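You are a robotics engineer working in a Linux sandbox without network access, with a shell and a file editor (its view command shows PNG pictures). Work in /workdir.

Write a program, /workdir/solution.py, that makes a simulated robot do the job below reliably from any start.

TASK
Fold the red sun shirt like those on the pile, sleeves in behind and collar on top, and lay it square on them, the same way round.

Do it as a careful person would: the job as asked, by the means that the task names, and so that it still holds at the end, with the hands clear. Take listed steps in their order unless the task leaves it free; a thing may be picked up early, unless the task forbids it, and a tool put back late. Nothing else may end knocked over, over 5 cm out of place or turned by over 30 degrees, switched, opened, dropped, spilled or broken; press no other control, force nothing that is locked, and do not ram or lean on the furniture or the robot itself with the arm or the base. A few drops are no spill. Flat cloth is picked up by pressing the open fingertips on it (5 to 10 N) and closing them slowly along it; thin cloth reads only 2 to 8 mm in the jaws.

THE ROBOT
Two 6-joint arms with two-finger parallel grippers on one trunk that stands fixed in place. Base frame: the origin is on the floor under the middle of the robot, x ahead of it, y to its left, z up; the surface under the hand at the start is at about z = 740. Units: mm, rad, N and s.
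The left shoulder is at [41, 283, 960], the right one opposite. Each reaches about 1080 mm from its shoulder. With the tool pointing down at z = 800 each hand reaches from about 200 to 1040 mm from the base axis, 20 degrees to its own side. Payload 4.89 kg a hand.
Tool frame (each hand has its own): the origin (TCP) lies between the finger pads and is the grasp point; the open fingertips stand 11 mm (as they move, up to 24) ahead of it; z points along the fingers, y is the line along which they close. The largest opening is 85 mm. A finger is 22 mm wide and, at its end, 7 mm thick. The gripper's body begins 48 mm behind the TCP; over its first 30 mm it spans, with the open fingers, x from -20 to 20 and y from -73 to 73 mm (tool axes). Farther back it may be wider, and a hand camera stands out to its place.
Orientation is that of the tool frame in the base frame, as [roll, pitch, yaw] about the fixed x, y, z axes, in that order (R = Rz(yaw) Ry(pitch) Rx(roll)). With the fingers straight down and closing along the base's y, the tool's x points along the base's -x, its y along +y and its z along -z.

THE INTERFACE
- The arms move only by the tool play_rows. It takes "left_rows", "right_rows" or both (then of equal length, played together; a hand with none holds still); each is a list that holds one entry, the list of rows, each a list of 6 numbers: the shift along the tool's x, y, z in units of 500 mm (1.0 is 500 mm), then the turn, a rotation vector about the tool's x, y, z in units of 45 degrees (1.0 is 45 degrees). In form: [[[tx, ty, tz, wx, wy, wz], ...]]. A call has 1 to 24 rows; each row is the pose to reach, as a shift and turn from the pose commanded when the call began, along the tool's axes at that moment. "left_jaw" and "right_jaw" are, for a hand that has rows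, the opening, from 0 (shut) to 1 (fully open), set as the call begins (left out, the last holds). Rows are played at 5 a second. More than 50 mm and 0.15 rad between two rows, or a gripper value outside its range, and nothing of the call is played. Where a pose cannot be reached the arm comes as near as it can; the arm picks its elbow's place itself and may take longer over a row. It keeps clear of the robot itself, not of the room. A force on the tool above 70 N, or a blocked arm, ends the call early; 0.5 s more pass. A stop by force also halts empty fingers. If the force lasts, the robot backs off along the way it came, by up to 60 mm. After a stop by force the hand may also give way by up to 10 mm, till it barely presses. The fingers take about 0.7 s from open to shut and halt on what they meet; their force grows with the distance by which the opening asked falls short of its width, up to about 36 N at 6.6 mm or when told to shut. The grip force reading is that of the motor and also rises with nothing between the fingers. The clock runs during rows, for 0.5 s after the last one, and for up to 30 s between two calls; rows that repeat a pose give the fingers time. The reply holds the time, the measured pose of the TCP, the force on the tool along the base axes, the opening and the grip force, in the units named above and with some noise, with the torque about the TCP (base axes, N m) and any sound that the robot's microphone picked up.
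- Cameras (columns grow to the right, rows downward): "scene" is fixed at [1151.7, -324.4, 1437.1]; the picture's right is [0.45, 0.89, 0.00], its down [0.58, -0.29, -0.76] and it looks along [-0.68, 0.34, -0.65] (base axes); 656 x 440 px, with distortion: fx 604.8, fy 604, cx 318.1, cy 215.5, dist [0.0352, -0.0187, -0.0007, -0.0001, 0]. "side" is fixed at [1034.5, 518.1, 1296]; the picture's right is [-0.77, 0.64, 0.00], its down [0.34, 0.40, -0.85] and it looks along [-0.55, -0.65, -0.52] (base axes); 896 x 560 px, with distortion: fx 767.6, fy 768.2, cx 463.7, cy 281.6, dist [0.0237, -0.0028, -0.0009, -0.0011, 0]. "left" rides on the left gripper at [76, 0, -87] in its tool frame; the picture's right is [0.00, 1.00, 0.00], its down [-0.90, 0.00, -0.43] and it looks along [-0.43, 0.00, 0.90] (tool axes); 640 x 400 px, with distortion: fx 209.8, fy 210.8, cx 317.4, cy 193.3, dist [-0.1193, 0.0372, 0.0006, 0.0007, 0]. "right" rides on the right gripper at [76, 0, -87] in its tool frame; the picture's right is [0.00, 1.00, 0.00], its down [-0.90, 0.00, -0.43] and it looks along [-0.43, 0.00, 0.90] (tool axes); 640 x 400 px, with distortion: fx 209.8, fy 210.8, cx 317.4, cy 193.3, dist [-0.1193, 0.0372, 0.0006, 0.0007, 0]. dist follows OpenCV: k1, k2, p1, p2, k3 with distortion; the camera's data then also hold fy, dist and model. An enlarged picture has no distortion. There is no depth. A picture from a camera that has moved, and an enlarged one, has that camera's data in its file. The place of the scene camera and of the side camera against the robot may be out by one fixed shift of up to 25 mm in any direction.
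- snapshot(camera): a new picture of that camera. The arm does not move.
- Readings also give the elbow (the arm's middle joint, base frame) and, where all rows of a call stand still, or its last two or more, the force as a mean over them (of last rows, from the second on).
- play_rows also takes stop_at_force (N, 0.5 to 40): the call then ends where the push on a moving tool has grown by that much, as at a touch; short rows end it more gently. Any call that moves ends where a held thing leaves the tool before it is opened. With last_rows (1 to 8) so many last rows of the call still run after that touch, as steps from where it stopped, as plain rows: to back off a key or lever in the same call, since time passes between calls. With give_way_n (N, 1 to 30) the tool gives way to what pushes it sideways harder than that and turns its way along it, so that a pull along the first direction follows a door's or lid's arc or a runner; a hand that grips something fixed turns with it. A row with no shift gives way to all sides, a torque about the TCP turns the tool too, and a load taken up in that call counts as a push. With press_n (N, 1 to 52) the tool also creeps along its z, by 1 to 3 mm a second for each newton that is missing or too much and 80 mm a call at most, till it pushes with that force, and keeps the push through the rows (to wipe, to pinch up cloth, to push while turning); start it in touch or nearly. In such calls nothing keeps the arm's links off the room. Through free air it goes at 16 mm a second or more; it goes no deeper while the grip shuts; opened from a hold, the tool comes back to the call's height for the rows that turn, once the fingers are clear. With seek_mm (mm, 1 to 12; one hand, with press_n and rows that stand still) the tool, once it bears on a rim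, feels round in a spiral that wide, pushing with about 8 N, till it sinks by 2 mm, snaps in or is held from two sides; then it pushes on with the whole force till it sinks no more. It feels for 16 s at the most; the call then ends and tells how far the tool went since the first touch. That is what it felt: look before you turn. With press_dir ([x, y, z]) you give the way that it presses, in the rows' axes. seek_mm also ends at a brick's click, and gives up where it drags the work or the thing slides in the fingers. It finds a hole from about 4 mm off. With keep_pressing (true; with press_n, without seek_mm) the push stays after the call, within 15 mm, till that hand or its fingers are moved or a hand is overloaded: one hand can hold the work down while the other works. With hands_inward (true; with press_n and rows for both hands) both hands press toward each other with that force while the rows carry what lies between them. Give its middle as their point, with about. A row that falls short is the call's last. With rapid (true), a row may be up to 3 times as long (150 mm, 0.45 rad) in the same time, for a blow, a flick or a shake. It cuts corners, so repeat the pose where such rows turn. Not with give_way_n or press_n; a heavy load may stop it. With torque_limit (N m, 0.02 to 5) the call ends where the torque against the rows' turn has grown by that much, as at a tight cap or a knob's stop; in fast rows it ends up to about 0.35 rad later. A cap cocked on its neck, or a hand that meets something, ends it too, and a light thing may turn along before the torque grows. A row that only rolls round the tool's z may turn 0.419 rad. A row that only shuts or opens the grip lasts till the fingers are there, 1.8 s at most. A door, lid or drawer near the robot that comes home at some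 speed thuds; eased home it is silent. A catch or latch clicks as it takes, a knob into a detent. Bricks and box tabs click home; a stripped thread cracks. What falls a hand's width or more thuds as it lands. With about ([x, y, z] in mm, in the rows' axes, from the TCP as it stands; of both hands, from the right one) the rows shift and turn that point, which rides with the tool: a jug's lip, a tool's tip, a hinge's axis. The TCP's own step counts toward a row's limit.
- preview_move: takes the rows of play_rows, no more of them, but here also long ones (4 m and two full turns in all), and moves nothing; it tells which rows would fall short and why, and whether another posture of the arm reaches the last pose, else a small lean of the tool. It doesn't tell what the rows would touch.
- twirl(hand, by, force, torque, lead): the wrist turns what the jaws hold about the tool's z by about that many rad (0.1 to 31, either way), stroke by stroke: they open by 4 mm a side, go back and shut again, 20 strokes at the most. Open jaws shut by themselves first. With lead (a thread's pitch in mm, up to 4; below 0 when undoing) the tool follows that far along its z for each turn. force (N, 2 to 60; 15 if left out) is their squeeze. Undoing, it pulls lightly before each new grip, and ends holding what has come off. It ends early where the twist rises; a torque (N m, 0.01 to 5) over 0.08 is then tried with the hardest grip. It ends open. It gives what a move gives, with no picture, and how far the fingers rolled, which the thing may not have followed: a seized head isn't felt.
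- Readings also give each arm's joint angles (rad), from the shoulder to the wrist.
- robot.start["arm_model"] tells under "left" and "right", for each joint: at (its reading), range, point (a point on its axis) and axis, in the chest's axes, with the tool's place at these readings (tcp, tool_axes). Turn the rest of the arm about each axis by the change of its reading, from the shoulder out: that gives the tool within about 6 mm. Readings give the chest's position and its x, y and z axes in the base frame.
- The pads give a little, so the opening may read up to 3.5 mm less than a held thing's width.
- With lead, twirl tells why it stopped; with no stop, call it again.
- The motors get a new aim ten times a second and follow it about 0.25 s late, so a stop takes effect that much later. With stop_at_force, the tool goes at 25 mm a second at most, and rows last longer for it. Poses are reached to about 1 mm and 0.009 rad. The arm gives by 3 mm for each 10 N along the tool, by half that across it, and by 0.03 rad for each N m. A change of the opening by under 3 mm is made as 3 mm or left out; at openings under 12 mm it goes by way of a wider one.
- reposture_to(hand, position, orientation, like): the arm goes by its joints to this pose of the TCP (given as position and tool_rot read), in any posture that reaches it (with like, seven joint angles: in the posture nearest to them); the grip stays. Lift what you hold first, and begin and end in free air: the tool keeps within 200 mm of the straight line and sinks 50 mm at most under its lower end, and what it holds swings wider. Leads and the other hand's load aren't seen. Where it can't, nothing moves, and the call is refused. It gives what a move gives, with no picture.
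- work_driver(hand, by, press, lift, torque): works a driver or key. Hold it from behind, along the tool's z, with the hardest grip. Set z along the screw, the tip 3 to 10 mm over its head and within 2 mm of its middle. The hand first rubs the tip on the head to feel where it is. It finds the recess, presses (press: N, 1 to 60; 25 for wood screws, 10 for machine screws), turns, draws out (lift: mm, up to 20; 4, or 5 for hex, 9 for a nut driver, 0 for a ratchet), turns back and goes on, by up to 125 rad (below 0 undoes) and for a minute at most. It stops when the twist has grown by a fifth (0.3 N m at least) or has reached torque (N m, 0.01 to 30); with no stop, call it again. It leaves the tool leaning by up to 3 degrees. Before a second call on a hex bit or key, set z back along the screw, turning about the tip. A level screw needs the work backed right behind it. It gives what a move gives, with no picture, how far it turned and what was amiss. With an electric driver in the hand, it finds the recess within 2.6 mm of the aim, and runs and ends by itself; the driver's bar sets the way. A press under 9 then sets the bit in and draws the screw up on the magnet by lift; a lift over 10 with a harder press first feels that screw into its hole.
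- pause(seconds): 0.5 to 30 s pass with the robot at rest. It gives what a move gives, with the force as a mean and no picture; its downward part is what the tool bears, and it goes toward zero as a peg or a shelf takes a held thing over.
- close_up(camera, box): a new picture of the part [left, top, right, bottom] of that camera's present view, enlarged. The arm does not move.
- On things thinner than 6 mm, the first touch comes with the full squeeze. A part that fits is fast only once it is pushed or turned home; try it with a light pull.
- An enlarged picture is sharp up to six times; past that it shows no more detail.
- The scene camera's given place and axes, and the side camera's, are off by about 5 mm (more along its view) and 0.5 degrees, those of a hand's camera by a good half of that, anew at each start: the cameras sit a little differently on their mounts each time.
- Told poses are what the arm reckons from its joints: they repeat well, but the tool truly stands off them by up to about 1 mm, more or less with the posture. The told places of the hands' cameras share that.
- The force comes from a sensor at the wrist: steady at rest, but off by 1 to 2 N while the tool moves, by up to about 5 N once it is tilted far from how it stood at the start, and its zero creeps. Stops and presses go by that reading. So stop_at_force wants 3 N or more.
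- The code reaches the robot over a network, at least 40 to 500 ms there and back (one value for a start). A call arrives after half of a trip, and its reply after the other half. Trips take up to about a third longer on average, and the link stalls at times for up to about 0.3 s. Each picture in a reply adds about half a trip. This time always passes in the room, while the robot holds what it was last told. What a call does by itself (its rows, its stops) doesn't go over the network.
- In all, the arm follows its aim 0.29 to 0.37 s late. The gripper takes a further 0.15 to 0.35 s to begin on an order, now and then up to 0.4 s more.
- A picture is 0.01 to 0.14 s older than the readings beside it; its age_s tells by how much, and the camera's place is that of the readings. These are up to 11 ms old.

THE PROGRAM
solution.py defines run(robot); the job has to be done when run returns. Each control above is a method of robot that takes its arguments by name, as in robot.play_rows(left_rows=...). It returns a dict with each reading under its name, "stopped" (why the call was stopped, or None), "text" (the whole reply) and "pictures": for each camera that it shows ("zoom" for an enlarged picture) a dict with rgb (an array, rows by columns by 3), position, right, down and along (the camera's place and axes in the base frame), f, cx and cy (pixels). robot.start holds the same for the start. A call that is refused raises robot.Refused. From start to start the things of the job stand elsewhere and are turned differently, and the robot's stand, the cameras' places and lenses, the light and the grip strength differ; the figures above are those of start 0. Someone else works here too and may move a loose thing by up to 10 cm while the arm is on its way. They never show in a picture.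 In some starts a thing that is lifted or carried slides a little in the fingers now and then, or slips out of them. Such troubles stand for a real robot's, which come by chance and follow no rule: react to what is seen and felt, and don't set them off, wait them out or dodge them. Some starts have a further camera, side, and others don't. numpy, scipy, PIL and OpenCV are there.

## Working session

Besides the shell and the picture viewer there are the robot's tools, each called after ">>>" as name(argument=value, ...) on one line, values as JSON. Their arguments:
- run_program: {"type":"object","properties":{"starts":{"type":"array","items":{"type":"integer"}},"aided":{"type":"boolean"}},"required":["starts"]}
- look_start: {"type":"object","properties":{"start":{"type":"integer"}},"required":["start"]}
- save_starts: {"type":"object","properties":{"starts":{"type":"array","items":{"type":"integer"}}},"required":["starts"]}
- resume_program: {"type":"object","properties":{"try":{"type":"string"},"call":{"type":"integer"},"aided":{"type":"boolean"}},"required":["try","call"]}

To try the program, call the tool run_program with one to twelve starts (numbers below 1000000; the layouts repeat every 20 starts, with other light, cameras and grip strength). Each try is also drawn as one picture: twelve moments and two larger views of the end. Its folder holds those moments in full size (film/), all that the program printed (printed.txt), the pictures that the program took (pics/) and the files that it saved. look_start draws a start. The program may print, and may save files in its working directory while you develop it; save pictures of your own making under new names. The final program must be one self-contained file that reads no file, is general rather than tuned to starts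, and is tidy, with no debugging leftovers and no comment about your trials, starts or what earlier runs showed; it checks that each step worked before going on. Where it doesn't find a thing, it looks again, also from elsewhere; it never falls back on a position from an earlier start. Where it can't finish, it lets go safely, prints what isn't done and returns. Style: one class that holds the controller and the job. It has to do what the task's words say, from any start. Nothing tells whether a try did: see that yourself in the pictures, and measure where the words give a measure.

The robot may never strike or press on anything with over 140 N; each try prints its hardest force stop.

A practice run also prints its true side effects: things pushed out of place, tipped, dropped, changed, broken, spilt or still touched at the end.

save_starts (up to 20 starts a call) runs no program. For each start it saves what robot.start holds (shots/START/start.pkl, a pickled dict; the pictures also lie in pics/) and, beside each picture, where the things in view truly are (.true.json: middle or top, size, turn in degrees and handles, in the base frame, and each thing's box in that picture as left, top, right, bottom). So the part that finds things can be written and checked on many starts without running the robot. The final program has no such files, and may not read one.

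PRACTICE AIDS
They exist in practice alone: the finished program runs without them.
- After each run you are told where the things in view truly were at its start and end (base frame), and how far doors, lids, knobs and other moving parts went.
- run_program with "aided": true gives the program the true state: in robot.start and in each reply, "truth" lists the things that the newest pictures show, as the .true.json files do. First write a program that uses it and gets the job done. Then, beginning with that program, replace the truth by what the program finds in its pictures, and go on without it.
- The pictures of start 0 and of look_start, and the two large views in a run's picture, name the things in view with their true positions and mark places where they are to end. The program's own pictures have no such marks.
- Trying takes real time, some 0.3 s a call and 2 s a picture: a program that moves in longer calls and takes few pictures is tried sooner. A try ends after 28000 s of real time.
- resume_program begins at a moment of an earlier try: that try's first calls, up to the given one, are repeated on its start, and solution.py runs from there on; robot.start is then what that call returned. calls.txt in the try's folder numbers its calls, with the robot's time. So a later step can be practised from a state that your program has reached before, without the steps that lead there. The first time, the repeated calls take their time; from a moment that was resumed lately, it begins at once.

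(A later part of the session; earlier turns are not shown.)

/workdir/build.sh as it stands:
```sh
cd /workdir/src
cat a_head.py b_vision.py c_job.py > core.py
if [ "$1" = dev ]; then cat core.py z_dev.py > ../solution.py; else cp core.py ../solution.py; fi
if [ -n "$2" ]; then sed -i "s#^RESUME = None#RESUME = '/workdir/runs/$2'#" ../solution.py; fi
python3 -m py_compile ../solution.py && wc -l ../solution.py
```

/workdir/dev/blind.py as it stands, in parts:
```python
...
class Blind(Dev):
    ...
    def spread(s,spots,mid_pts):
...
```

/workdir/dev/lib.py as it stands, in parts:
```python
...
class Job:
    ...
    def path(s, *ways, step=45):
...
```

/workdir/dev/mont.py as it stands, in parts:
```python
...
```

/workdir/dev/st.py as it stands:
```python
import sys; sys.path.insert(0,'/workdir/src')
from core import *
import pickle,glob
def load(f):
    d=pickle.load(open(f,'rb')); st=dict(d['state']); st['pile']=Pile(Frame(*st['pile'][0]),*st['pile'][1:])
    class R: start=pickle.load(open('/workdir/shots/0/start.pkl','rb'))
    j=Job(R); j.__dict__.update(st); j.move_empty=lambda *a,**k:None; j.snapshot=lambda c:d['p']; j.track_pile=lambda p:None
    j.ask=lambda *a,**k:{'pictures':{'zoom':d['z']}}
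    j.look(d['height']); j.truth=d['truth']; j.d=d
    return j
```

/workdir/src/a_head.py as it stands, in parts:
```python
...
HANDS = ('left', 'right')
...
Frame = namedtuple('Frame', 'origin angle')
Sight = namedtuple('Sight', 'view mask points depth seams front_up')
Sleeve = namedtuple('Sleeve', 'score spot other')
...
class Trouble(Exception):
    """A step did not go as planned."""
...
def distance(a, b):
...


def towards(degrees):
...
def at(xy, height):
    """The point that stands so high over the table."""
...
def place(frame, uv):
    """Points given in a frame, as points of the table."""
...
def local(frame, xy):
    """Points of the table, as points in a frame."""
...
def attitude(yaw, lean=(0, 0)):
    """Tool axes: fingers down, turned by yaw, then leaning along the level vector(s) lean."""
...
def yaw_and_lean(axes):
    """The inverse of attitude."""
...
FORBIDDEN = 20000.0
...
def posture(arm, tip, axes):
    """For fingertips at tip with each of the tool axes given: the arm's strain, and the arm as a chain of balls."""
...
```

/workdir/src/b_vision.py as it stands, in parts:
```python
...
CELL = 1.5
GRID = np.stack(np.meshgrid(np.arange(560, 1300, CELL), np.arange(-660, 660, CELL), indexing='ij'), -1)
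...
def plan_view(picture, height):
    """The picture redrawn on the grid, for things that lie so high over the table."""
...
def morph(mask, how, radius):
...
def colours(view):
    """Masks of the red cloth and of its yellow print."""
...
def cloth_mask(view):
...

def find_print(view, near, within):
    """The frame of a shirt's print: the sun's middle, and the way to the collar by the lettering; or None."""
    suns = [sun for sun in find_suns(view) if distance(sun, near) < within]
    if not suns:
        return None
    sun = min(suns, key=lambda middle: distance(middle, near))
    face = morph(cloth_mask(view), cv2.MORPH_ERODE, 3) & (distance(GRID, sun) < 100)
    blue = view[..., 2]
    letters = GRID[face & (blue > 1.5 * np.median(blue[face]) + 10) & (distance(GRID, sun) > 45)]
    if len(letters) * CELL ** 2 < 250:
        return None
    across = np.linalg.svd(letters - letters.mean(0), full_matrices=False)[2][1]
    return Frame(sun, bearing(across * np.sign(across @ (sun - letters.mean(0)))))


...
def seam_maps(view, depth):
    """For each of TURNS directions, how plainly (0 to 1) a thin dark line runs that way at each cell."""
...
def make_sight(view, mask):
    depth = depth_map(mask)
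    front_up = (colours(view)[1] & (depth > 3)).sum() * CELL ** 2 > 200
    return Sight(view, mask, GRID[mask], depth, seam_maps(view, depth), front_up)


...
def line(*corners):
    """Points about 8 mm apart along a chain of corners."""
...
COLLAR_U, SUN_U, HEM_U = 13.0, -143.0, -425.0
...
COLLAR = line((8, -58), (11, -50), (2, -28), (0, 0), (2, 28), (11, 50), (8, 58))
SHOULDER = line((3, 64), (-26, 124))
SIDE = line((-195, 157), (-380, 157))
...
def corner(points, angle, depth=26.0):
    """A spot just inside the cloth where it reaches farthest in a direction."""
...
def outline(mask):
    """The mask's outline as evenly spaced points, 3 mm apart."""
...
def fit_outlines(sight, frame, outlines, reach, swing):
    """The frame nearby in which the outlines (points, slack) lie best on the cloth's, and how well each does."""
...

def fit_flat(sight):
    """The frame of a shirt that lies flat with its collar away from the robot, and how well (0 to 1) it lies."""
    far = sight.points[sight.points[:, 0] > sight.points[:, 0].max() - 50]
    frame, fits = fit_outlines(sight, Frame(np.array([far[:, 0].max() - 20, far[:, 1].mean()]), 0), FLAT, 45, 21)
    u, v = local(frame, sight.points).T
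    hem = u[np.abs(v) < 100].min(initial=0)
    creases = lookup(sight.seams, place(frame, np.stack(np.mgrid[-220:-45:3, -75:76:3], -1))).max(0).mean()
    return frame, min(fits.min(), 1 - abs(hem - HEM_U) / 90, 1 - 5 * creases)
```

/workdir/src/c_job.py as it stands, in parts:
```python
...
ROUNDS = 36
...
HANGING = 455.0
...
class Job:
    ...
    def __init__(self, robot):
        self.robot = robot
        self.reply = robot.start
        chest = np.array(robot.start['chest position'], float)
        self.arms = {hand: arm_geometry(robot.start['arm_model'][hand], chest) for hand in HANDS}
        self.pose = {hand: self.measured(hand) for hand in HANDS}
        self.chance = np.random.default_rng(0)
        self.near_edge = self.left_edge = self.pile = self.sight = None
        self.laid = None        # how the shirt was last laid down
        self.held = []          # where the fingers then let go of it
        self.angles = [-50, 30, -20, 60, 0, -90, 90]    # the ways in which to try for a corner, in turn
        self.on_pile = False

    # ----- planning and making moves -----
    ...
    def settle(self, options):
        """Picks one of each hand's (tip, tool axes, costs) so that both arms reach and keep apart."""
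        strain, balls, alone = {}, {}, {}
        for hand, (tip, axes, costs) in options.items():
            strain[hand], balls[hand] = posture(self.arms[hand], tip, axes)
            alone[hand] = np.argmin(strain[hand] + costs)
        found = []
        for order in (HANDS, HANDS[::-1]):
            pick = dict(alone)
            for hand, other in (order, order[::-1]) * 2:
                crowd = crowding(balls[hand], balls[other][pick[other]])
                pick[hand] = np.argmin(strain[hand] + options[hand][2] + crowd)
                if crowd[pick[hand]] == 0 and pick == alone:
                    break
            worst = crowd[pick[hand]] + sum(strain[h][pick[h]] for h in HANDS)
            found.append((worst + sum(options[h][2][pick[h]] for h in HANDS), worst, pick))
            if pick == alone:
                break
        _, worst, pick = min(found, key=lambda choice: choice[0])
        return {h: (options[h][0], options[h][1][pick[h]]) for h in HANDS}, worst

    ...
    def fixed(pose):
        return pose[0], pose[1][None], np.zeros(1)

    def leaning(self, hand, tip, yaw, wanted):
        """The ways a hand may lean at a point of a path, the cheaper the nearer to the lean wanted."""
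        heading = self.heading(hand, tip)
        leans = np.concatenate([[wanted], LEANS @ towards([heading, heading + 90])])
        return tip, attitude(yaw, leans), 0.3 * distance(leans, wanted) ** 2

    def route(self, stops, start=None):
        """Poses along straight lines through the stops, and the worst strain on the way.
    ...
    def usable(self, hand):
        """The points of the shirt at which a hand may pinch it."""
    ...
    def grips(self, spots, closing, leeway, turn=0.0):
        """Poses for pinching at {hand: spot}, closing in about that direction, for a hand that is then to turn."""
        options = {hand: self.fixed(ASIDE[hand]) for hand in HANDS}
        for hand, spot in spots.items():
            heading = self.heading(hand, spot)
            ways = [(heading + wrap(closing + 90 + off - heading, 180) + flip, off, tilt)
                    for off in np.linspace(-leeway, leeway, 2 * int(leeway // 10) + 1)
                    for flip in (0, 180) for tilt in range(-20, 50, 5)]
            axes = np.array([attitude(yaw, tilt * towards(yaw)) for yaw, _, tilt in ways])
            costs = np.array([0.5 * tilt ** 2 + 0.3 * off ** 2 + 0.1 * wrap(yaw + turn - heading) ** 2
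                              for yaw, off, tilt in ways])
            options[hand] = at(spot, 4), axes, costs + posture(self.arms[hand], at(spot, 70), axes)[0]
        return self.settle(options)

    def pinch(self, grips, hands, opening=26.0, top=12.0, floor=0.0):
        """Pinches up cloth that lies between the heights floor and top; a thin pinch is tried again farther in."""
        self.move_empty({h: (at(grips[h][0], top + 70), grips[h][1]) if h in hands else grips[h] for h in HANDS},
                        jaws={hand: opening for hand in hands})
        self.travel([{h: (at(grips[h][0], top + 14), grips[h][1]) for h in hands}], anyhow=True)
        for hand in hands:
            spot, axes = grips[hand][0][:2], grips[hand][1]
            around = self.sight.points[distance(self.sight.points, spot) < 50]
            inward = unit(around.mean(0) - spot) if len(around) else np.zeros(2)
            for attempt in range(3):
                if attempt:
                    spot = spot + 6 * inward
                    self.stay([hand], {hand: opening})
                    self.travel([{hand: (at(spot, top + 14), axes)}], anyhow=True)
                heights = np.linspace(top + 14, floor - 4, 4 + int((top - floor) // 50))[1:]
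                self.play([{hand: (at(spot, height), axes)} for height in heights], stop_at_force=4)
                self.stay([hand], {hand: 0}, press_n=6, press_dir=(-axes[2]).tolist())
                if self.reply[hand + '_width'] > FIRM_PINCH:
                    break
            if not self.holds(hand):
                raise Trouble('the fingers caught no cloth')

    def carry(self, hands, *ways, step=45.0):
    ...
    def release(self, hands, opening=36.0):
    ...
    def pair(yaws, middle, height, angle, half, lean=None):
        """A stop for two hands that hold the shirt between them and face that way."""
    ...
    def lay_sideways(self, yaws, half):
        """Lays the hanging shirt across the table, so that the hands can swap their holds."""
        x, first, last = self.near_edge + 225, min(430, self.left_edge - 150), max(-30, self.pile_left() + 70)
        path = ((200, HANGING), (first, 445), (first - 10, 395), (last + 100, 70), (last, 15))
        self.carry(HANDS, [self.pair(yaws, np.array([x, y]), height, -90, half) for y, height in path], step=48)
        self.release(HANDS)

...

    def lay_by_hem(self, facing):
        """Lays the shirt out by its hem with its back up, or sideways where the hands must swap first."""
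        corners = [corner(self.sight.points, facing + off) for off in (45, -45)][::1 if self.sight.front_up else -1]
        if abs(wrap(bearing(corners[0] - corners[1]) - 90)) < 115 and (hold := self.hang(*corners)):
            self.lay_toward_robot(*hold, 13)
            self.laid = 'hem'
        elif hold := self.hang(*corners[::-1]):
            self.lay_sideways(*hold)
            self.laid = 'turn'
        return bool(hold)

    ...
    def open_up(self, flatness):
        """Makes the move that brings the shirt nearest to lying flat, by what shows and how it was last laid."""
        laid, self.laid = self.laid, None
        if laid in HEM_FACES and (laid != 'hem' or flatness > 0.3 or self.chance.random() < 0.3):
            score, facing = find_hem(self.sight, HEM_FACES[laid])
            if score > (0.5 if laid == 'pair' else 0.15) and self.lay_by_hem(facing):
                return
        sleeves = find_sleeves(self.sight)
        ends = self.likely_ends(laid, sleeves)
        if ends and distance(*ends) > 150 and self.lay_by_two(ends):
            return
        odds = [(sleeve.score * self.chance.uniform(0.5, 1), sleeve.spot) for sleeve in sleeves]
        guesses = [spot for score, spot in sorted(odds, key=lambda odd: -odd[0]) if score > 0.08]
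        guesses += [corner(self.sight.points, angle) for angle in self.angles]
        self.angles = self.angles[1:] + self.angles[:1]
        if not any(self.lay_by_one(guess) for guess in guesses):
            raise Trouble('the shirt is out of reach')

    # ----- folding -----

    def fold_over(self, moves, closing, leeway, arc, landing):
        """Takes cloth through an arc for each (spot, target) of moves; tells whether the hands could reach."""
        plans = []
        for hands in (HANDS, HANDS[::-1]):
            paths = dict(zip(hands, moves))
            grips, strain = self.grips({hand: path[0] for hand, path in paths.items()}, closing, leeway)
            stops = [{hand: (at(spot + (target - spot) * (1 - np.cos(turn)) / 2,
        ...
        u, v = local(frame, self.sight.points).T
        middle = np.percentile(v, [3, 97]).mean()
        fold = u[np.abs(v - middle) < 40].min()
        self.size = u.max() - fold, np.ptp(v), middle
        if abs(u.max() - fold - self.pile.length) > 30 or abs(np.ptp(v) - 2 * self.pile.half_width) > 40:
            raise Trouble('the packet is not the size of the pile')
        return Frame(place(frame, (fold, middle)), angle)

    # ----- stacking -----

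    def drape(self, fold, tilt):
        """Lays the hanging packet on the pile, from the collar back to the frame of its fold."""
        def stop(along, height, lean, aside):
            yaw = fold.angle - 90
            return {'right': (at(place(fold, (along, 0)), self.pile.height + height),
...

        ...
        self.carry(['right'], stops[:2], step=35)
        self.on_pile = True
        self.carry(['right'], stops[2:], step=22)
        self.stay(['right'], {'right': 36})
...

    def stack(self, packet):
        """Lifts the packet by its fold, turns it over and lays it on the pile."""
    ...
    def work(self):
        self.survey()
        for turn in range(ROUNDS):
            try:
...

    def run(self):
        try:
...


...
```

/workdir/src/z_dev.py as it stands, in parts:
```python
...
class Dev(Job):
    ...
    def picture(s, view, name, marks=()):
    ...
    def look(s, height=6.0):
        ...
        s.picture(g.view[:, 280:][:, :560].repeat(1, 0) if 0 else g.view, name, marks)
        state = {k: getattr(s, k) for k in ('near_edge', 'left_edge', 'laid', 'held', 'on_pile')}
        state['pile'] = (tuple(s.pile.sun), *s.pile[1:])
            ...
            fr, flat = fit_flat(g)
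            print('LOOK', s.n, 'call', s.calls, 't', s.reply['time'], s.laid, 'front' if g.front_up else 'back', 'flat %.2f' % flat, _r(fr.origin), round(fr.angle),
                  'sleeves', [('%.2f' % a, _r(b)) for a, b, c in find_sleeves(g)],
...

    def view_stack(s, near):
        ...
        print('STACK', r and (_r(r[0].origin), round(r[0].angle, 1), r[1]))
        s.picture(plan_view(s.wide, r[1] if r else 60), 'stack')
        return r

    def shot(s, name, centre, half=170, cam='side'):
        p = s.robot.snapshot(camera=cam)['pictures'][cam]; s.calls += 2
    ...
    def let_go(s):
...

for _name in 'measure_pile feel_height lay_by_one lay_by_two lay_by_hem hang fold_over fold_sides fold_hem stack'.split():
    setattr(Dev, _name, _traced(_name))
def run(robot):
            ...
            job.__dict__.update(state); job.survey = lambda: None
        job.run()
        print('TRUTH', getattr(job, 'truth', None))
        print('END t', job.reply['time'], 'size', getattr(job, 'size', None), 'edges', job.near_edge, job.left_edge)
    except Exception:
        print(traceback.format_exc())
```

```bash
cd /workdir; grep -E "tip|fold_over|truth|Trace|Error|TROUBLE|press_n|END" runs/026_start8/log.txt | cut -c1-160; cp runs/024_start8/st01.pkl runs/026_start8/st00.pkl; python3 dev/crop.py -450 25 -150 150 0.8 3 026_start8:0-,1,2,3;  python3 - <<'EOF'
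import pickle
for n in range(1,4): print(pickle.load(open('/workdir/runs/026_start8/st%02d.pkl'%n,'rb'))['truth']['top_z']-740)
EOF
```

```text
  truth [[627, 134], [655, 259], [968, 245], [957, 99]] [1054, 148, 742] 0.58
tip [-83.40407395 111.69158629] crease 98.48958586199772
  > fold_over [[[[966, 269], [935, 132]]], -4.2, 0, 0.6, 22]
    play 7 2 {'press_n': 6} t 265.4 L [967, 270, 5] yaw-94 lean20 e1 w1.9  real 14
  truth [[627, 134], [653, 257], [953, 126], [957, 97]] [1054, 146, 742] 0.54
  > fold_over [[[[647, 243], [1006, 217]], [[646, 119], [988, 94]]], -4.2, 30, 0.7, 25]
    play 17 2 {'press_n': 6} t 288.1 L [647, 243, 6] yaw-74 lean0 e0 w2.7  real 13
    play 19 2 {'press_n': 6} t 297.1 R [648, 119, 7] yaw76 lean10 e0 w8.0  real 39
END t 302.4 size None edges 628.25 578.25
36.0
42.0Traceback (most recent call last):
  File "/workdir/dev/crop.py", line 11, in <module>
    d=pickle.load(open('/workdir/runs/%s/st%02d.pkl'%(run,int(n)),'rb'))
                  ~~~~^^^^^^^^^^^^^^^^^^^^^^^^^^^^^^^^^^^^^^^^^^^^^^^^^
FileNotFoundError: [Errno 2] No such file or directory: '/workdir/runs/026_start8/st03.pkl'
Traceback (most recent call last):
  File "<stdin>", line 2, in <module>
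FileNotFoundError: [Errno 2] No such file or directory: '/workdir/runs/026_start8/st03.pkl'
```

View /workdir/dev/m.png

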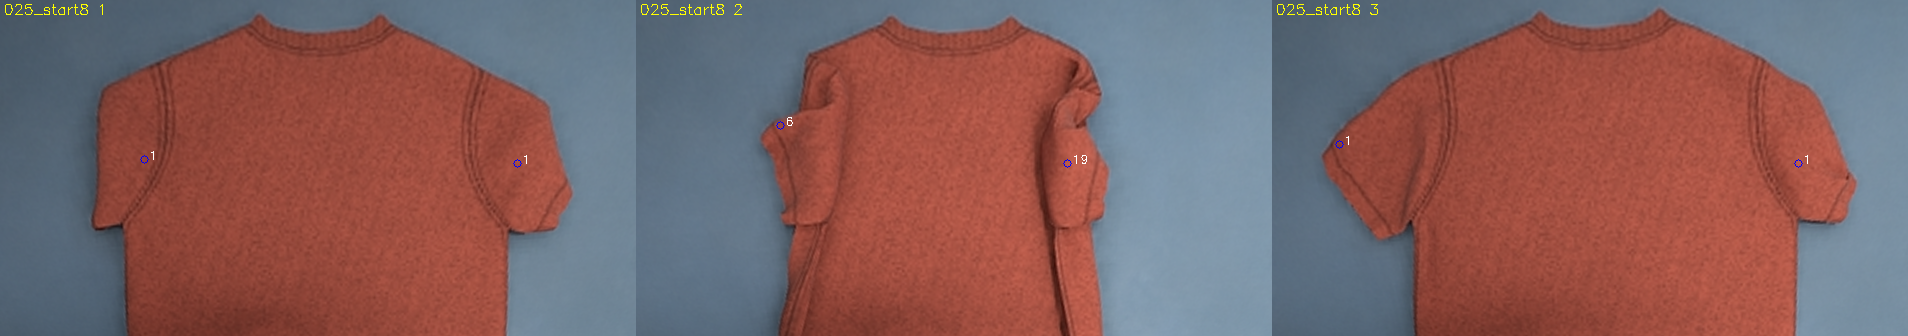

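```bash
cd /workdir; tail -12 runs/026_start8/log.txt | cut -c1-220; python3 dev/crop.py -450 25 -150 150 0.8 3 026_start8:0-,1,2
```

```text
  > fold_over [[[[647, 243], [1006, 217]], [[646, 119], [988, 94]]], -4.2, 30, 0.7, 25]
    play 14 12  t 281.6 L [645, 243, 96] yaw-74 lean0 e2 w26.2 R [648, 119, 94] yaw76 lean10 e2 w26.2  real 4
    play 15 2  t 283.0 L [646, 243, 39] yaw-74 lean0 e1 w26.2 R [647, 119, 39] yaw76 lean10 e1 w26.2  real 1
    play 16 3 {'stop_at_force': 4} t 285.7 L [647, 243, 6] yaw-74 lean0 e10 w26.2  real 9
    play 17 2 {'press_n': 6} t 288.1 L [647, 243, 6] yaw-74 lean0 e0 w2.7  real 13
    play 18 3 {'stop_at_force': 4} t 290.9 R [648, 119, 7] yaw76 lean10 e11 w26.2  real 17
    play 19 2 {'press_n': 6} t 297.1 R [648, 119, 7] yaw76 lean10 e0 w8.0  real 39
    play 20 22  t 299.0 L [672, 241, 73] yaw-74 lean5 e336 w2.3 R [669, 117, 68] yaw76 lean7 e322 w0.0 stopped in row 4 (right hand): the held thing left the tool; the comma real 11
Not done: the shirt does not lie folded on the pile, because a move ended early (stopped in row 4 (right hand): the held thing left the tool; the commanded pose is now the measured one).
    play 21 12  t 302.4 L [700, 420, 360] yaw0 lean0 e0 w2.3 R [760, -330, 249] yaw0 lean0 e1 w0.0  real 17
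TRUTH {'name': 'red sun shirt', 'centre': [714.0, 391.0, 841.0], 'corners': [[687.0, 532.0, 874.0], [598.0, 406.0, 819.0], [765.0, 260.0, 749.0], [867.0, 387.0, 750.0]], 'top_z': 1107.0, 'own_corners': [[687.0, 528.0, 86
END t 302.4 size None edges 628.25 578.25
```

View /workdir/dev/m.png

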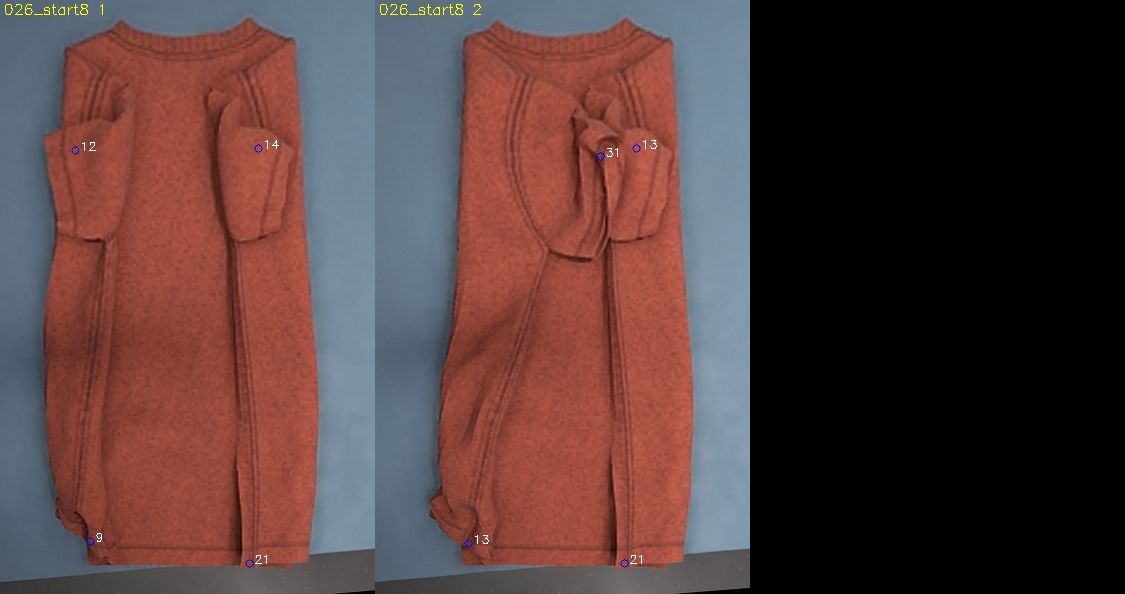

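```bash
cd /workdir; for k in 2 13; do grep -B16 -m1 "TROUBLE" runs/022_start$k/log.txt | cut -c1-170; done; grep -B4 TROUBLE runs/022_start9/log.txt | cut -c1-200; cat runs/022_start*/log.txt | grep press_n | sed -e 's/.* w\([0-9.]*\) .*/\1/' | sort -n | uniq -c | tr '\n' ' '
```

```text
  > lay_by_hem [-94.4]
  > hang [[719, -37], [1010, -58]]
    play 70 10  t 166.9 L [721, -37, 85] yaw76 lean0 e2 w26.0 R [1008, -58, 84] yaw56 lean35 e2 w26.0  real 5
    play 71 2  t 168.2 L [720, -36, 30] yaw76 lean0 e1 w26.0 R [1010, -58, 30] yaw56 lean35 e1 w26.0  real 4
    play 72 3 {'stop_at_force': 4} t 170.4 L [720, -36, 4] yaw76 lean0 e8 w26.0  real 14
    play 73 2 {'press_n': 6} t 176.5 L [720, -36, 4] yaw76 lean0 e0 w3.6  real 47
    play 74 3 {'stop_at_force': 4} t 178.6 R [1009, -57, 9] yaw56 lean35 e13 w26.0  real 21
    play 75 2 {'press_n': 6} t 180.3 R [1009, -58, 8] yaw56 lean35 e2 w0.0  real 13
    play 76 2  t 182.2 R [1009, -58, 8] yaw56 lean35 e1 w26.0  real 15
    play 77 1  t 183.2 R [1006, -53, 27] yaw56 lean35 e2 w26.0  real 9
    play 78 3 {'stop_at_force': 4} t 185.2 R [1006, -54, 9] yaw56 lean35 e13 w26.0  real 18
    play 79 2 {'press_n': 6} t 186.9 R [1006, -54, 8] yaw56 lean35 e1 w0.0  real 13
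    play 80 2  t 188.6 R [1006, -54, 8] yaw56 lean35 e1 w26.0  real 14
    play 81 1  t 189.7 R [1002, -49, 26] yaw56 lean35 e3 w26.0  real 9
    play 82 3 {'stop_at_force': 4} t 191.7 R [1002, -49, 8] yaw56 lean35 e12 w26.0  real 17
    play 83 2 {'press_n': 6} t 194.2 R [1002, -49, 8] yaw56 lean35 e1 w0.0  real 24
TROUBLE the fingers caught no cloth
  > lay_by_hem [-93.2]
  > hang [[714, -36], [1014, -53]]
    play 70 10  t 172.6 L [714, -39, 86] yaw77 lean0 e4 w26.0 R [1016, -54, 85] yaw57 lean40 e3 w26.0  real 5
    play 71 2  t 173.8 L [713, -36, 29] yaw77 lean0 e1 w26.0 R [1013, -53, 30] yaw57 lean40 e1 w26.0  real 2
    play 72 3 {'stop_at_force': 4} t 176.0 L [713, -36, 4] yaw77 lean0 e8 w26.0  real 12
    play 73 2 {'press_n': 6} t 178.4 L [714, -36, 4] yaw77 lean0 e1 w2.5  real 19
    play 74 3 {'stop_at_force': 4} t 180.2 R [1013, -53, 14] yaw57 lean40 e18 w26.0  real 14
    play 75 2 {'press_n': 6} t 181.8 R [1013, -54, 11] yaw57 lean40 e3 w0.0  real 14
    play 76 2  t 183.7 R [1012, -53, 10] yaw57 lean40 e0 w26.0  real 16
    play 77 1  t 184.7 R [1009, -48, 27] yaw57 lean40 e2 w26.0  real 9
    play 78 3 {'stop_at_force': 4} t 186.4 R [1009, -48, 14] yaw57 lean40 e18 w26.0  real 16
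    play 79 2 {'press_n': 6} t 189.8 R [1009, -48, 9] yaw57 lean40 e5 w1.1  real 72
    play 80 2  t 192.6 R [1009, -48, 11] yaw57 lean39 e1 w26.3  real 27
    play 81 1  t 193.6 R [1006, -44, 25] yaw57 lean40 e4 w26.3  real 12
    play 82 3 {'stop_at_force': 4} t 195.1 R [1005, -43, 16] yaw57 lean40 e20 w26.3  real 14
    play 83 2 {'press_n': 6} t 196.7 R [1005, -43, 14] yaw57 lean40 e3 w0.0  real 13
TROUBLE the fingers caught no cloth
    play 47 7 {'stop_at_force': 3} t 104.8 L [813, 375, 455] yaw-5 lean5 e27 w3.6 R [769, -118, 455] yaw-5 lean15 e28 w1.5  real 37
  < hang ['..', 241.5]
    play 48 24  t 110.4 L [797, 423, 70] yaw-3 lean45 e4 w3.6 R [768, -58, 70] yaw-3 lean45 e1 w0.3  real 48
    play 49 3  t 111.8 L [675, 430, 14] yaw0 lean40 e1 w3.6 R [674, -54, 14] yaw-0 lean40 e2 w0.0 stopped in row 3 (right hand): the held thing left the tool; the comma real 12
TROUBLE a move ended early (stopped in row 3 (right hand): the held thing left the tool; the commanded pose is now the measured one)
     11 0.0       1 1.1       1 1.3       4 1.6       2 1.7       4 1.9      15 2.0       6 2.1      20 2.3      13 2.4       4 2.5      12 2.7      13 2.8      10 2.9       1 3.0       8 3.1      11 3.2       2 3.3       2 3.5      14 3.6       4 3.9       5 4.0       9 4.1       5 4.3       2 4.4       2 4.5       1 4.6       6 4.8       5 4.9       1 5.1       1 5.2       1 5.5       4 5.6       1 5.7       1 5.9       1 6.0       1 6.2       1 6.3       1 6.4       1 6.7       1 6.8       1 6.9       2 7.2       1 7.5       1 7.6       1 8.3       1 8.5 
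```

```bash
cd /workdir; cp -r src src_022; python3 - <<'EOF'
import re
def sub(s,a,b,n=1):
    assert s.count(a)==n,(a,s.count(a)); return s.replace(a,b)
h=open('src/a_head.py').read()
h=sub(h,"Sight = namedtuple('Sight', 'view mask points depth seams front_up')","Sight = namedtuple('Sight', 'view mask points depth seams sun letters')")
open('src/a_head.py','w').write(h)

v=open('src/b_vision.py').read()
v=sub(v,'''def find_print(view, near, within):''','''def lettering(view, face):
    """The points of the pale lettering within a mask of cloth."""
    blue = view[..., 2]
    return GRID[face & (blue > 1.5 * np.median(blue[face]) + 10)] if face.any() else GRID[face]


def find_print(view, near, within):''')
v=sub(v,'''    face = morph(cloth_mask(view), cv2.MORPH_ERODE, 3) & (distance(GRID, sun) < 100)
    blue = view[..., 2]
    letters = GRID[face & (blue > 1.5 * np.median(blue[face]) + 10) & (distance(GRID, sun) > 45)]
''','''    letters = lettering(view, morph(cloth_mask(view), cv2.MORPH_ERODE, 3) & (np.abs(distance(GRID, sun) - 72) < 28))
''')
v=sub(v,'''    front_up = (colours(view)[1] & (depth > 3)).sum() * CELL ** 2 > 200
    return Sight(view, mask, GRID[mask], depth, seam_maps(view, depth), front_up)''','''    sun = (colours(view)[1] & (depth > 3)).sum() * CELL ** 2 > 200
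    letters = len(lettering(view, depth > 10)) * CELL ** 2 > 200
    return Sight(view, mask, GRID[mask], depth, seam_maps(view, depth), sun, letters)''')
v=sub(v,'''def fit_flat(sight):''','''def profile(sight, frame, side, levels):
    """How far the cloth reaches out to a side (1 or -1) of a frame, at each of some levels of u."""
    u, v = local(frame, sight.points).T
    return np.array([(side * v)[np.abs(u - level) < 2].max(initial=0) for level in levels])


def fit_flat(sight):''')
v=sub(v,'''    return frame, min(fits.min(), 1 - abs(hem - HEM_U) / 90, 1 - 5 * creases)''','''    sleeves = min(profile(sight, frame, side, range(-160, -50, 10)).max() for side in (1, -1))
    return frame, min(fits.min(), 1 - abs(hem - HEM_U) / 90, 1 - 5 * creases, (sleeves - 150) / 30)''')
open('src/b_vision.py','w').write(v)

c=open('src/c_job.py').read()
c=sub(c,'''        return {h: (options[h][0], options[h][1][pick[h]]) for h in HANDS}, worst''','''        return {h: (options[h][0][pick[h]], options[h][1][pick[h]]) for h in HANDS}, worst''')
c=sub(c,'''"""Picks one of each hand's (tip, tool axes, costs) so that both arms reach and keep apart."""''','''"""Picks one of each hand's poses, given as (tips, tool axes, costs), so that both arms reach and keep apart."""''')
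c=sub(c,"return pose[0], pose[1][None], np.zeros(1)","return pose[0][None], pose[1][None], np.zeros(1)")
c=sub(c,"return tip, attitude(yaw, leans), 0.3","return np.tile(tip, (len(leans), 1)), attitude(yaw, leans), 0.3")
c=sub(c,'''            options[hand] = at(spot, 4), axes, costs + posture(self.arms[hand], at(spot, 70), axes)[0]''','''            # Leaning fingers touch with their rear corners, which are set on the spot.
            tips = np.array([at(spot + np.clip(tilt / 2, -8, 8) * towards(yaw), 4) for yaw, _, tilt in ways])
            options[hand] = tips, axes, costs + posture(self.arms[hand], tips + [0, 0, 66], axes)[0]''')
c=sub(c,"spot = spot + 6 * inward","spot = spot + 8 * inward")
c=sub(c,'''        path = ((200, HANGING), (first, 445), (first - 10, 395), (last + 100, 70), (last, 15))
        self.carry(HANDS, [self.pair(yaws, np.array([x, y]), height, -90, half) for y, height in path], step=48)''','''        path = ((x, 200, HANGING), (x, first, 445), (x, first - 10, 395), (x - 20, last + 100, 70), (x - 25, last, 15))
        self.carry(HANDS, [self.pair(yaws, np.array(xy), height, -90, half) for *xy, height in path], step=48)''')
c=sub(c,"def lay_by_hem(self, facing):","def lay_by_hem(self, facing, front_up):")
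c=sub(c,"[::1 if self.sight.front_up else -1]","[::1 if front_up else -1]")
c=sub(c,'''            if score > (0.5 if laid == 'pair' else 0.15) and self.lay_by_hem(facing):''','''            # Laid by its sleeves, the shirt has its top turned over, so the sun then tells nothing.
            front_up = self.sight.letters or self.sight.sun and laid != 'pair'
            if score > (0.5 if laid == 'pair' else 0.15) and self.lay_by_hem(facing, front_up):''')
i=c.index("    # ----- folding -----"); j=c.index("    # ----- stacking -----")
c=c[:i]+'''    def spread(self):
        """Works on the shirt till it lies flat with its back up, and gives its frame."""
        while self.rounds < ROUNDS:
            self.rounds += 1
            self.look()
            frame, flatness = fit_flat(self.sight)
            if not self.sight.sun and flatness > max(0.5, 0.82 - 0.006 * self.rounds):
                self.laid = None
                return frame
            self.open_up(flatness)
        raise Trouble('it could not be spread out')

    # ----- folding -----

    def fold_over(self, moves, closing, leeway, arc, landing):
        """Takes cloth through a low arc for each (spot, target) of moves, with one hand each."""
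        plans = []
        for hands in (HANDS, HANDS[::-1]):
            paths = dict(zip(hands, moves))
            grips, strain = self.grips({hand: path[0] for hand, path in paths.items()}, closing, leeway)
            stops = [{hand: (at(grips[hand][0][:2] + (target - spot) * (1 - np.cos(turn)) / 2,
                                10 + (landing - 10) * turn / np.pi + arc * distance(spot, target) / 2 * np.sin(turn)),
                             yaw_and_lean(grips[hand][1])[0]) for hand, (spot, target) in paths.items()}
                     for turn in np.radians([25, 50, 75, 100, 125, 150, 177])]
            plans.append((max(strain, self.route(stops, grips)[1]), grips, stops, list(paths)))
        strain, grips, stops, hands = min(plans, key=lambda plan: plan[0])
        if strain >= FORBIDDEN:
            raise Trouble('a fold is out of reach')
        self.pinch(grips, hands, top=landing)
        self.carry(hands, stops, step=25)
        self.release(hands)

    def refit(self, frame, folded):
        """Looks at the shirt, of which these sides are folded in, and gives its frame anew."""
        self.look(8)
        lines = [(COLLAR, 7)]
        for side in (1, -1):
            crease = line((-60, self.pile.half_width), (-380, self.pile.half_width))
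            lines += [(points * [1, side], slack) for points, slack in
                      ([(crease, 25)] if side in folded else [(SHOULDER, 8), (SIDE, 14)])]
        frame, fits = fit_outlines(self.sight, frame, lines, 20, 6)
        if fits[0] < 0.4:
            raise Trouble('the collar no longer lies flat')
        return frame

    def fold_side(self, frame, side, creases):
        """Folds a side in by its sleeve and its hem, with the crease so far from the middle at those two."""
        uv = local(frame, np.concatenate([self.usable(hand) for hand in HANDS])) * [1, side]
        moves = []
        for part, angle, crease, bend in zip((uv[:, 0] > -235, uv[:, 0] <= -235), (70, 120), creases, (34, 10)):
            u, v = corner(uv[part], angle)
            moves.append(place(frame, [(u, side * v), (u, side * (2 * crease + bend - v))]))
        self.fold_over(moves, frame.angle + 90, 10, 0.55, 15)

    def turn_cuff_in(self, frame, side):
        """Turns in a cuff that has fallen back over the crease, if one shows as a step in the outline."""
        levels = np.arange(-35, -160, -4)
        reach = profile(self.sight, frame, side, levels)
        first = np.argmax(reach[4:] - reach[:-4])
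        crease, cuff = reach[first], reach[first + 4:first + 9].max()
        if reach[first + 4] - crease < 7:
            return False
        spot = levels[first] - 24, side * max(crease + 13, cuff - 8)
        self.fold_over([place(frame, [spot, (-115, -side * 5)])], frame.angle, 0, 0.6, 22)
        return True

    def fold_sides(self, frame):
        """Folds both sides in with their sleeves; gives the shirt's frame."""
        wanted = self.pile.half_width - np.array([0, 10])
        creases, folded = wanted, []
        for side in (-1, 1):
            self.fold_side(frame, side, creases)
            folded.append(side)
            frame = self.refit(frame, folded)
            if self.turn_cuff_in(frame, side):
                frame = self.refit(frame, folded)
            made = profile(self.sight, frame, side, range(-40, -400, -20))
            if np.abs(made[:10] - self.pile.half_width).max() > 22 or made.max() > self.pile.half_width + 22:
                raise Trouble('a side did not fold in straight')
            creases = wanted + 0.6 * (wanted - [np.median(made[:7]), made[-1]]).clip(-12, 12)
        return frame

    def fold_hem(self, frame):
        """Folds the hem up to the shoulders; gives the frame of the packet, at the middle of that fold."""
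        left, right = (profile(self.sight, frame, side, (-50, -80, -110, -360, -380, -400)) for side in (1, -1))
        upper, lower = ((left - right) / 2).reshape(2, 3).mean(1)
        uv = local(frame, self.usable('left'))
        moves = []
        for v in (60, -60):
            u = uv[np.abs(uv[:, 1] - lower - v) < 8, 0].min(initial=0) + 12
            moves.append(place(frame, [(u, lower + v), (2 * (COLLAR_U - self.pile.length) - u - 37, upper + v)]))
        self.fold_over(moves, frame.angle, 30, 0.6, 25)
        self.look(14)
        angle = min(frame.angle + np.arange(-10, 10.1, 0.5),
                    key=lambda a: np.ptp(np.percentile(self.sight.points @ towards(a + 90), [3, 97])))
        frame = Frame(frame.origin, angle)
        u, v = local(frame, self.sight.points).T
        middle = np.percentile(v, [3, 97]).mean()
        fold = u[np.abs(v - middle) < 40].min()
        self.size = u.max() - fold, np.ptp(v), middle
        if abs(u.max() - fold - self.pile.length) > 30 or abs(np.ptp(v) - 2 * self.pile.half_width) > 40:
            raise Trouble('the packet is not the size of the pile')
        return Frame(place(frame, (fold, middle)), angle)

'''+c[j:]
i=c.index("        for turn in range(ROUNDS):"); j=c.index("    def run(self):")
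c=c[:i]+'''        while True:
            try:
                self.stack(self.fold_hem(self.fold_sides(self.spread())))
                return
            except Trouble:
                self.let_go()
                if self.rounds >= ROUNDS:
                    raise

'''+c[j:]
c=sub(c,"        self.on_pile = False\n","        self.rounds = 0\n")
c=sub(c,"        self.on_pile = True\n","")
open('src/c_job.py','w').write(c)

z=open('src/z_dev.py').read()
z=z.replace("'held', 'on_pile')","'held')").replace("'front' if g.front_up else 'back'","'sun' * int(g.sun) + '/' + 'letters' * int(g.letters)")
z=z.replace("fold_over fold_sides fold_hem stack'","fold_over fold_side turn_cuff_in fold_sides fold_hem stack'")
z=z.replace('''        s.picture(plan_view(s.wide, r[1] if r else 60), 'stack')
''','''        s.picture(plan_view(s.wide, r[1] if r else 60), 'stack')
        if r and r[1] > 52:
            s.shot('top', at(r[0].origin + 35 * towards(r[0].angle), 70), 150, 'right')
''')
z=z.replace('''        job.run()
''','''        job.run()
        if 'side' in pickle.load(open('/workdir/shots/0/start.pkl', 'rb'))['pictures']:
            try:
                job.shot('end', at(job.pile.corners.mean(0), 60), 120)
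            except Exception as e:
                print('no side', e)
''')
open('src/z_dev.py','w').write(z)
EOF
bash build.sh; cat > dev/chk.py <<'EOF'
import sys; sys.path.insert(0,'/workdir/dev')
from st import *
for f in sorted(glob.glob('/workdir/runs/%s_start*/st*.pkl'%sys.argv[1])):
    d=pickle.load(open(f,'rb'))
    if d['state']['laid'] not in sys.argv[2].split(','): continue
    j=load(f); g=j.sight
    print(f[14:],j.laid,'sun' if g.sun else '-','letters' if g.letters else '-',int(len(lettering(g.view,g.depth>10))*2.25),'%.2f'%fit_flat(g)[1])
EOF
python3 dev/chk.py 022 pair,hem,turn | column -c 200; bash build.sh dev 022_start8/st06.pkl
```

```text
1055 ../solution.py
1181 ../solution.pybash: column: command not found
Exception ignored on flushing sys.stdout:
BrokenPipeError: [Errno 32] Broken pipe
```

```bash
cd /workdir; python3 dev/chk.py 022 pair,hem,turn | sed 's/022_start//;s/.pkl//' | paste - - -
```

```text
0/st04 pair sun letters 1248 -1.89	0/st05 pair - - 0 -0.15	0/st06 turn - - 0 0.01
0/st07 hem - - 0 0.90	1/st04 pair sun - 0 -0.39	1/st05 hem sun letters 1512 -0.00
1/st06 turn - - 0 0.02	1/st07 hem - - 0 0.91	12/st04 pair - - 0 -0.30
12/st05 turn - - 0 0.05	12/st06 hem - - 0 0.92	13/st04 pair sun - 0 -0.21
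13/st05 hem sun letters 1464 0.15	13/st06 turn - - 0 0.02	13/st09 pair - - 0 -1.70
13/st10 pair - - 0 -1.34	13/st12 pair - - 0 -0.35	14/st04 pair sun - 0 -0.28
14/st05 hem sun letters 1305 -0.17	14/st06 turn - - 0 0.00	14/st07 hem - - 0 0.87
16/st04 pair sun - 0 -0.32	16/st05 hem sun letters 1568 0.09	16/st06 turn - - 0 -2.62
16/st07 hem - - 0 0.94	19/st04 pair sun - 0 -1.37	19/st05 hem sun letters 1327 0.08
19/st06 turn - - 0 0.23	19/st07 hem - - 0 0.27	2/st04 pair sun - 0 -0.32
2/st05 hem sun letters 1442 -0.14	2/st06 turn - - 0 0.14	2/st09 pair - - 0 -0.95
2/st10 pair - letters 582 -0.08	2/st11 turn sun letters 1399 -0.11	2/st12 hem - - 0 0.08
4/st04 pair sun - 0 -0.98	4/st05 hem sun letters 1453 -0.06	4/st06 turn - - 0 0.00
4/st07 hem - - 0 0.91	6/st04 pair sun letters 1440 -0.71	6/st05 pair sun - 0 -0.21
6/st06 hem sun letters 1588 0.25	6/st07 turn - - 0 0.04	6/st08 hem - - 0 0.86
8/st04 pair - - 0 -0.14	8/st05 turn - - 0 0.13	8/st06 hem - - 0 0.89
9/st04 pair sun letters 1269 -0.22	9/st07 pair - - 0 -1.20	9/st09 pair sun letters 402 -1.09
9/st10 pair - - 0 -0.29	9/st11 turn - - 0 0.09	9/st12 hem - - 0 0.92
```

>>> resume_program(try="022_start8", call=73, aided=true)

```text
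start 8: the program ran to its end; ended at 1079 s after 342 calls; force stops 0; side effects: none; picture: runs/027_start8/film.png
truly, at the start (base frame, mm): red sun shirt middle [822.0, 9.0, 766.0], its own corners (two of the hem, then the upper outer ends) [[840.0, 1.0, 741.0], [806.0, 60.0, 741.0], [784.0, 96.0, 745.0], [888.0, -64.0, 741.0]], the middle of its top edge [822.0, 124.0, 741.0], 24% lying open; folded sun shirt middle [810.0, -255.0, 771.0], turned -63.0 degrees; folded sun shirt middle [823.0, -261.0, 750.0], turned -65.0 degrees
truly, at the end (base frame, mm): red sun shirt middle [828.0, -242.0, 797.0], its own corners (two of the hem, then the upper outer ends) [[867.0, -189.0, 783.0], [925.0, -311.0, 786.0], [972.0, -218.0, 798.0], [873.0, -179.0, 787.0]], the middle of its top edge [913.0, -213.0, 761.0], 31% lying open; folded sun shirt middle [800.0, -260.0, 771.0], turned -63.0 degrees; folded sun shirt middle [815.0, -265.0, 750.0], turned -66.0 degrees
```

```bash
cd /workdir; grep -E "LOOK|TROUBLE|STACK|END|cuff" runs/027_start8/log.txt | cut -c1-110; python3 - <<'EOF'
import glob,sys
sys.path.insert(0,'/workdir/dev')
import cv2,numpy as np
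fs=sorted(glob.glob('/workdir/runs/027_start8/[0-9]*.png')); ims=[]
for f in fs:
    im=cv2.imread(f); im=im[10:385,20:540] if 'stack' not in f else im[40:370,370:828]
    im=cv2.resize(im,(280,202),interpolation=cv2.INTER_AREA); cv2.putText(im,f.split('/')[-1][:-4],(3,12),0,0.42,(0,255,255),1); ims.append(im)
while len(ims)%7: ims.append(ims[0]*0)
cv2.imwrite('/workdir/dev/m.png',np.vstack([np.hstack(ims[i:i+7]) for i in range(0,len(ims),7)]))
EOF
```

```text
LOOK 1 call 3 t 181.3 hem / flat 0.87 [1055, 148] -5 sleeves [('0.09', [637, 43]), ('0.05', [666, 311])] hem 1
LOOK 2 call 15 t 207.5 fold
  > turn_cuff_in [[[1052, 139], -6.5], -1]
  < turn_cuff_in False
LOOK 3 call 27 t 238.8 fold
  > turn_cuff_in [[[1052, 151], -6.5], 1]
TROUBLE a fold is out of reach
LOOK 4 call 30 t 241.7 None / flat -2.25 [1048, 152] 5 sleeves [('0.07', [647, 121]), ('0.06', [1033, 84])] 
LOOK 5 call 41 t 273.3 strip /letters flat -1.52 [873, 344] 11 sleeves [('0.09', [822, 139]), ('0.06', [809, 5
LOOK 6 call 56 t 311.1 pair sun/letters flat -0.52 [927, 230] 5 sleeves [('0.67', [917, 282]), ('0.09', [845, 
LOOK 7 call 67 t 342.6 strip sun/letters flat -2.91 [918, 110] -2 sleeves [('0.08', [826, 489]), ('0.03', [741
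LOOK 8 call 82 t 380.6 pair / flat -0.74 [894, 208] 14 sleeves [('0.75', [894, 90]), ('0.03', [661, 441])] hem
LOOK 9 call 97 t 419.4 pair / flat -0.22 [943, 170] -5 sleeves [('0.10', [916, 331]), ('0.09', [929, 49])] hem
LOOK 10 call 112 t 464.8 turn sun/letters flat 0.00 [1000, 289] 20 sleeves [('0.11', [969, -26]), ('0.07', [68
LOOK 11 call 127 t 503.1 hem / flat 0.70 [1027, 143] -5 sleeves [('0.75', [948, 378]), ('0.05', [637, 29])] he
LOOK 12 call 142 t 541.5 hem / flat 0.66 [1023, 119] -9 sleeves [('0.05', [967, 326]), ('0.05', [638, 32])] he
LOOK 13 call 157 t 580.7 hem / flat 0.60 [1016, 125] -8 sleeves [('0.04', [674, 314]), ('0.04', [625, 46])] he
LOOK 14 call 172 t 621.2 hem / flat 0.60 [1016, 130] -8 sleeves [('0.06', [647, 317]), ('0.02', [883, -39])] h
LOOK 15 call 187 t 662.8 hem / flat 0.42 [1026, 119] -8 sleeves [('0.04', [662, 314]), ('0.01', [636, 43])] he
LOOK 16 call 202 t 706.1 hem / flat 0.41 [1023, 122] -8 sleeves [('0.06', [665, 316]), ('0.00', [632, 46])] he
LOOK 17 call 217 t 749.0 hem / flat 0.37 [1018, 108] -9 sleeves [('0.03', [660, 309]), ('0.02', [640, 32])] he
LOOK 18 call 232 t 786.6 hem / flat -0.77 [1014, 172] 1 sleeves [('0.01', [663, 309]), ('0.01', [973, 271])] h
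LOOK 19 call 247 t 822.8 pair sun/letters flat 0.06 [1001, 123] -8 sleeves [('0.41', [691, 370]), ('0.13', [70
LOOK 20 call 262 t 861.7 hem / flat 0.67 [1018, 125] -8 sleeves [('0.71', [951, 368]), ('0.66', [890, -82])] h
LOOK 21 call 277 t 905.5 hem / flat 0.69 [1024, 117] -10 sleeves [('0.07', [671, 326]), ('0.03', [634, 39])] h
LOOK 22 call 292 t 944.6 hem / flat 0.80 [1038, 148] -5 sleeves [('0.18', [896, -50]), ('0.07', [639, 36])] he
LOOK 23 call 304 t 973.2 fold
  > turn_cuff_in [[[1035, 144], -4.8], -1]
  < turn_cuff_in False
LOOK 24 call 316 t 1003.1 fold
  > turn_cuff_in [[[1034, 157], 0.5], 1]
  < turn_cuff_in False
LOOK 25 call 328 t 1040.8 fold
STACK None
END t 1077.8 size (np.float64(239.70912046887992), np.float64(194.29144728635495), np.float64(-3.7008844768494
```

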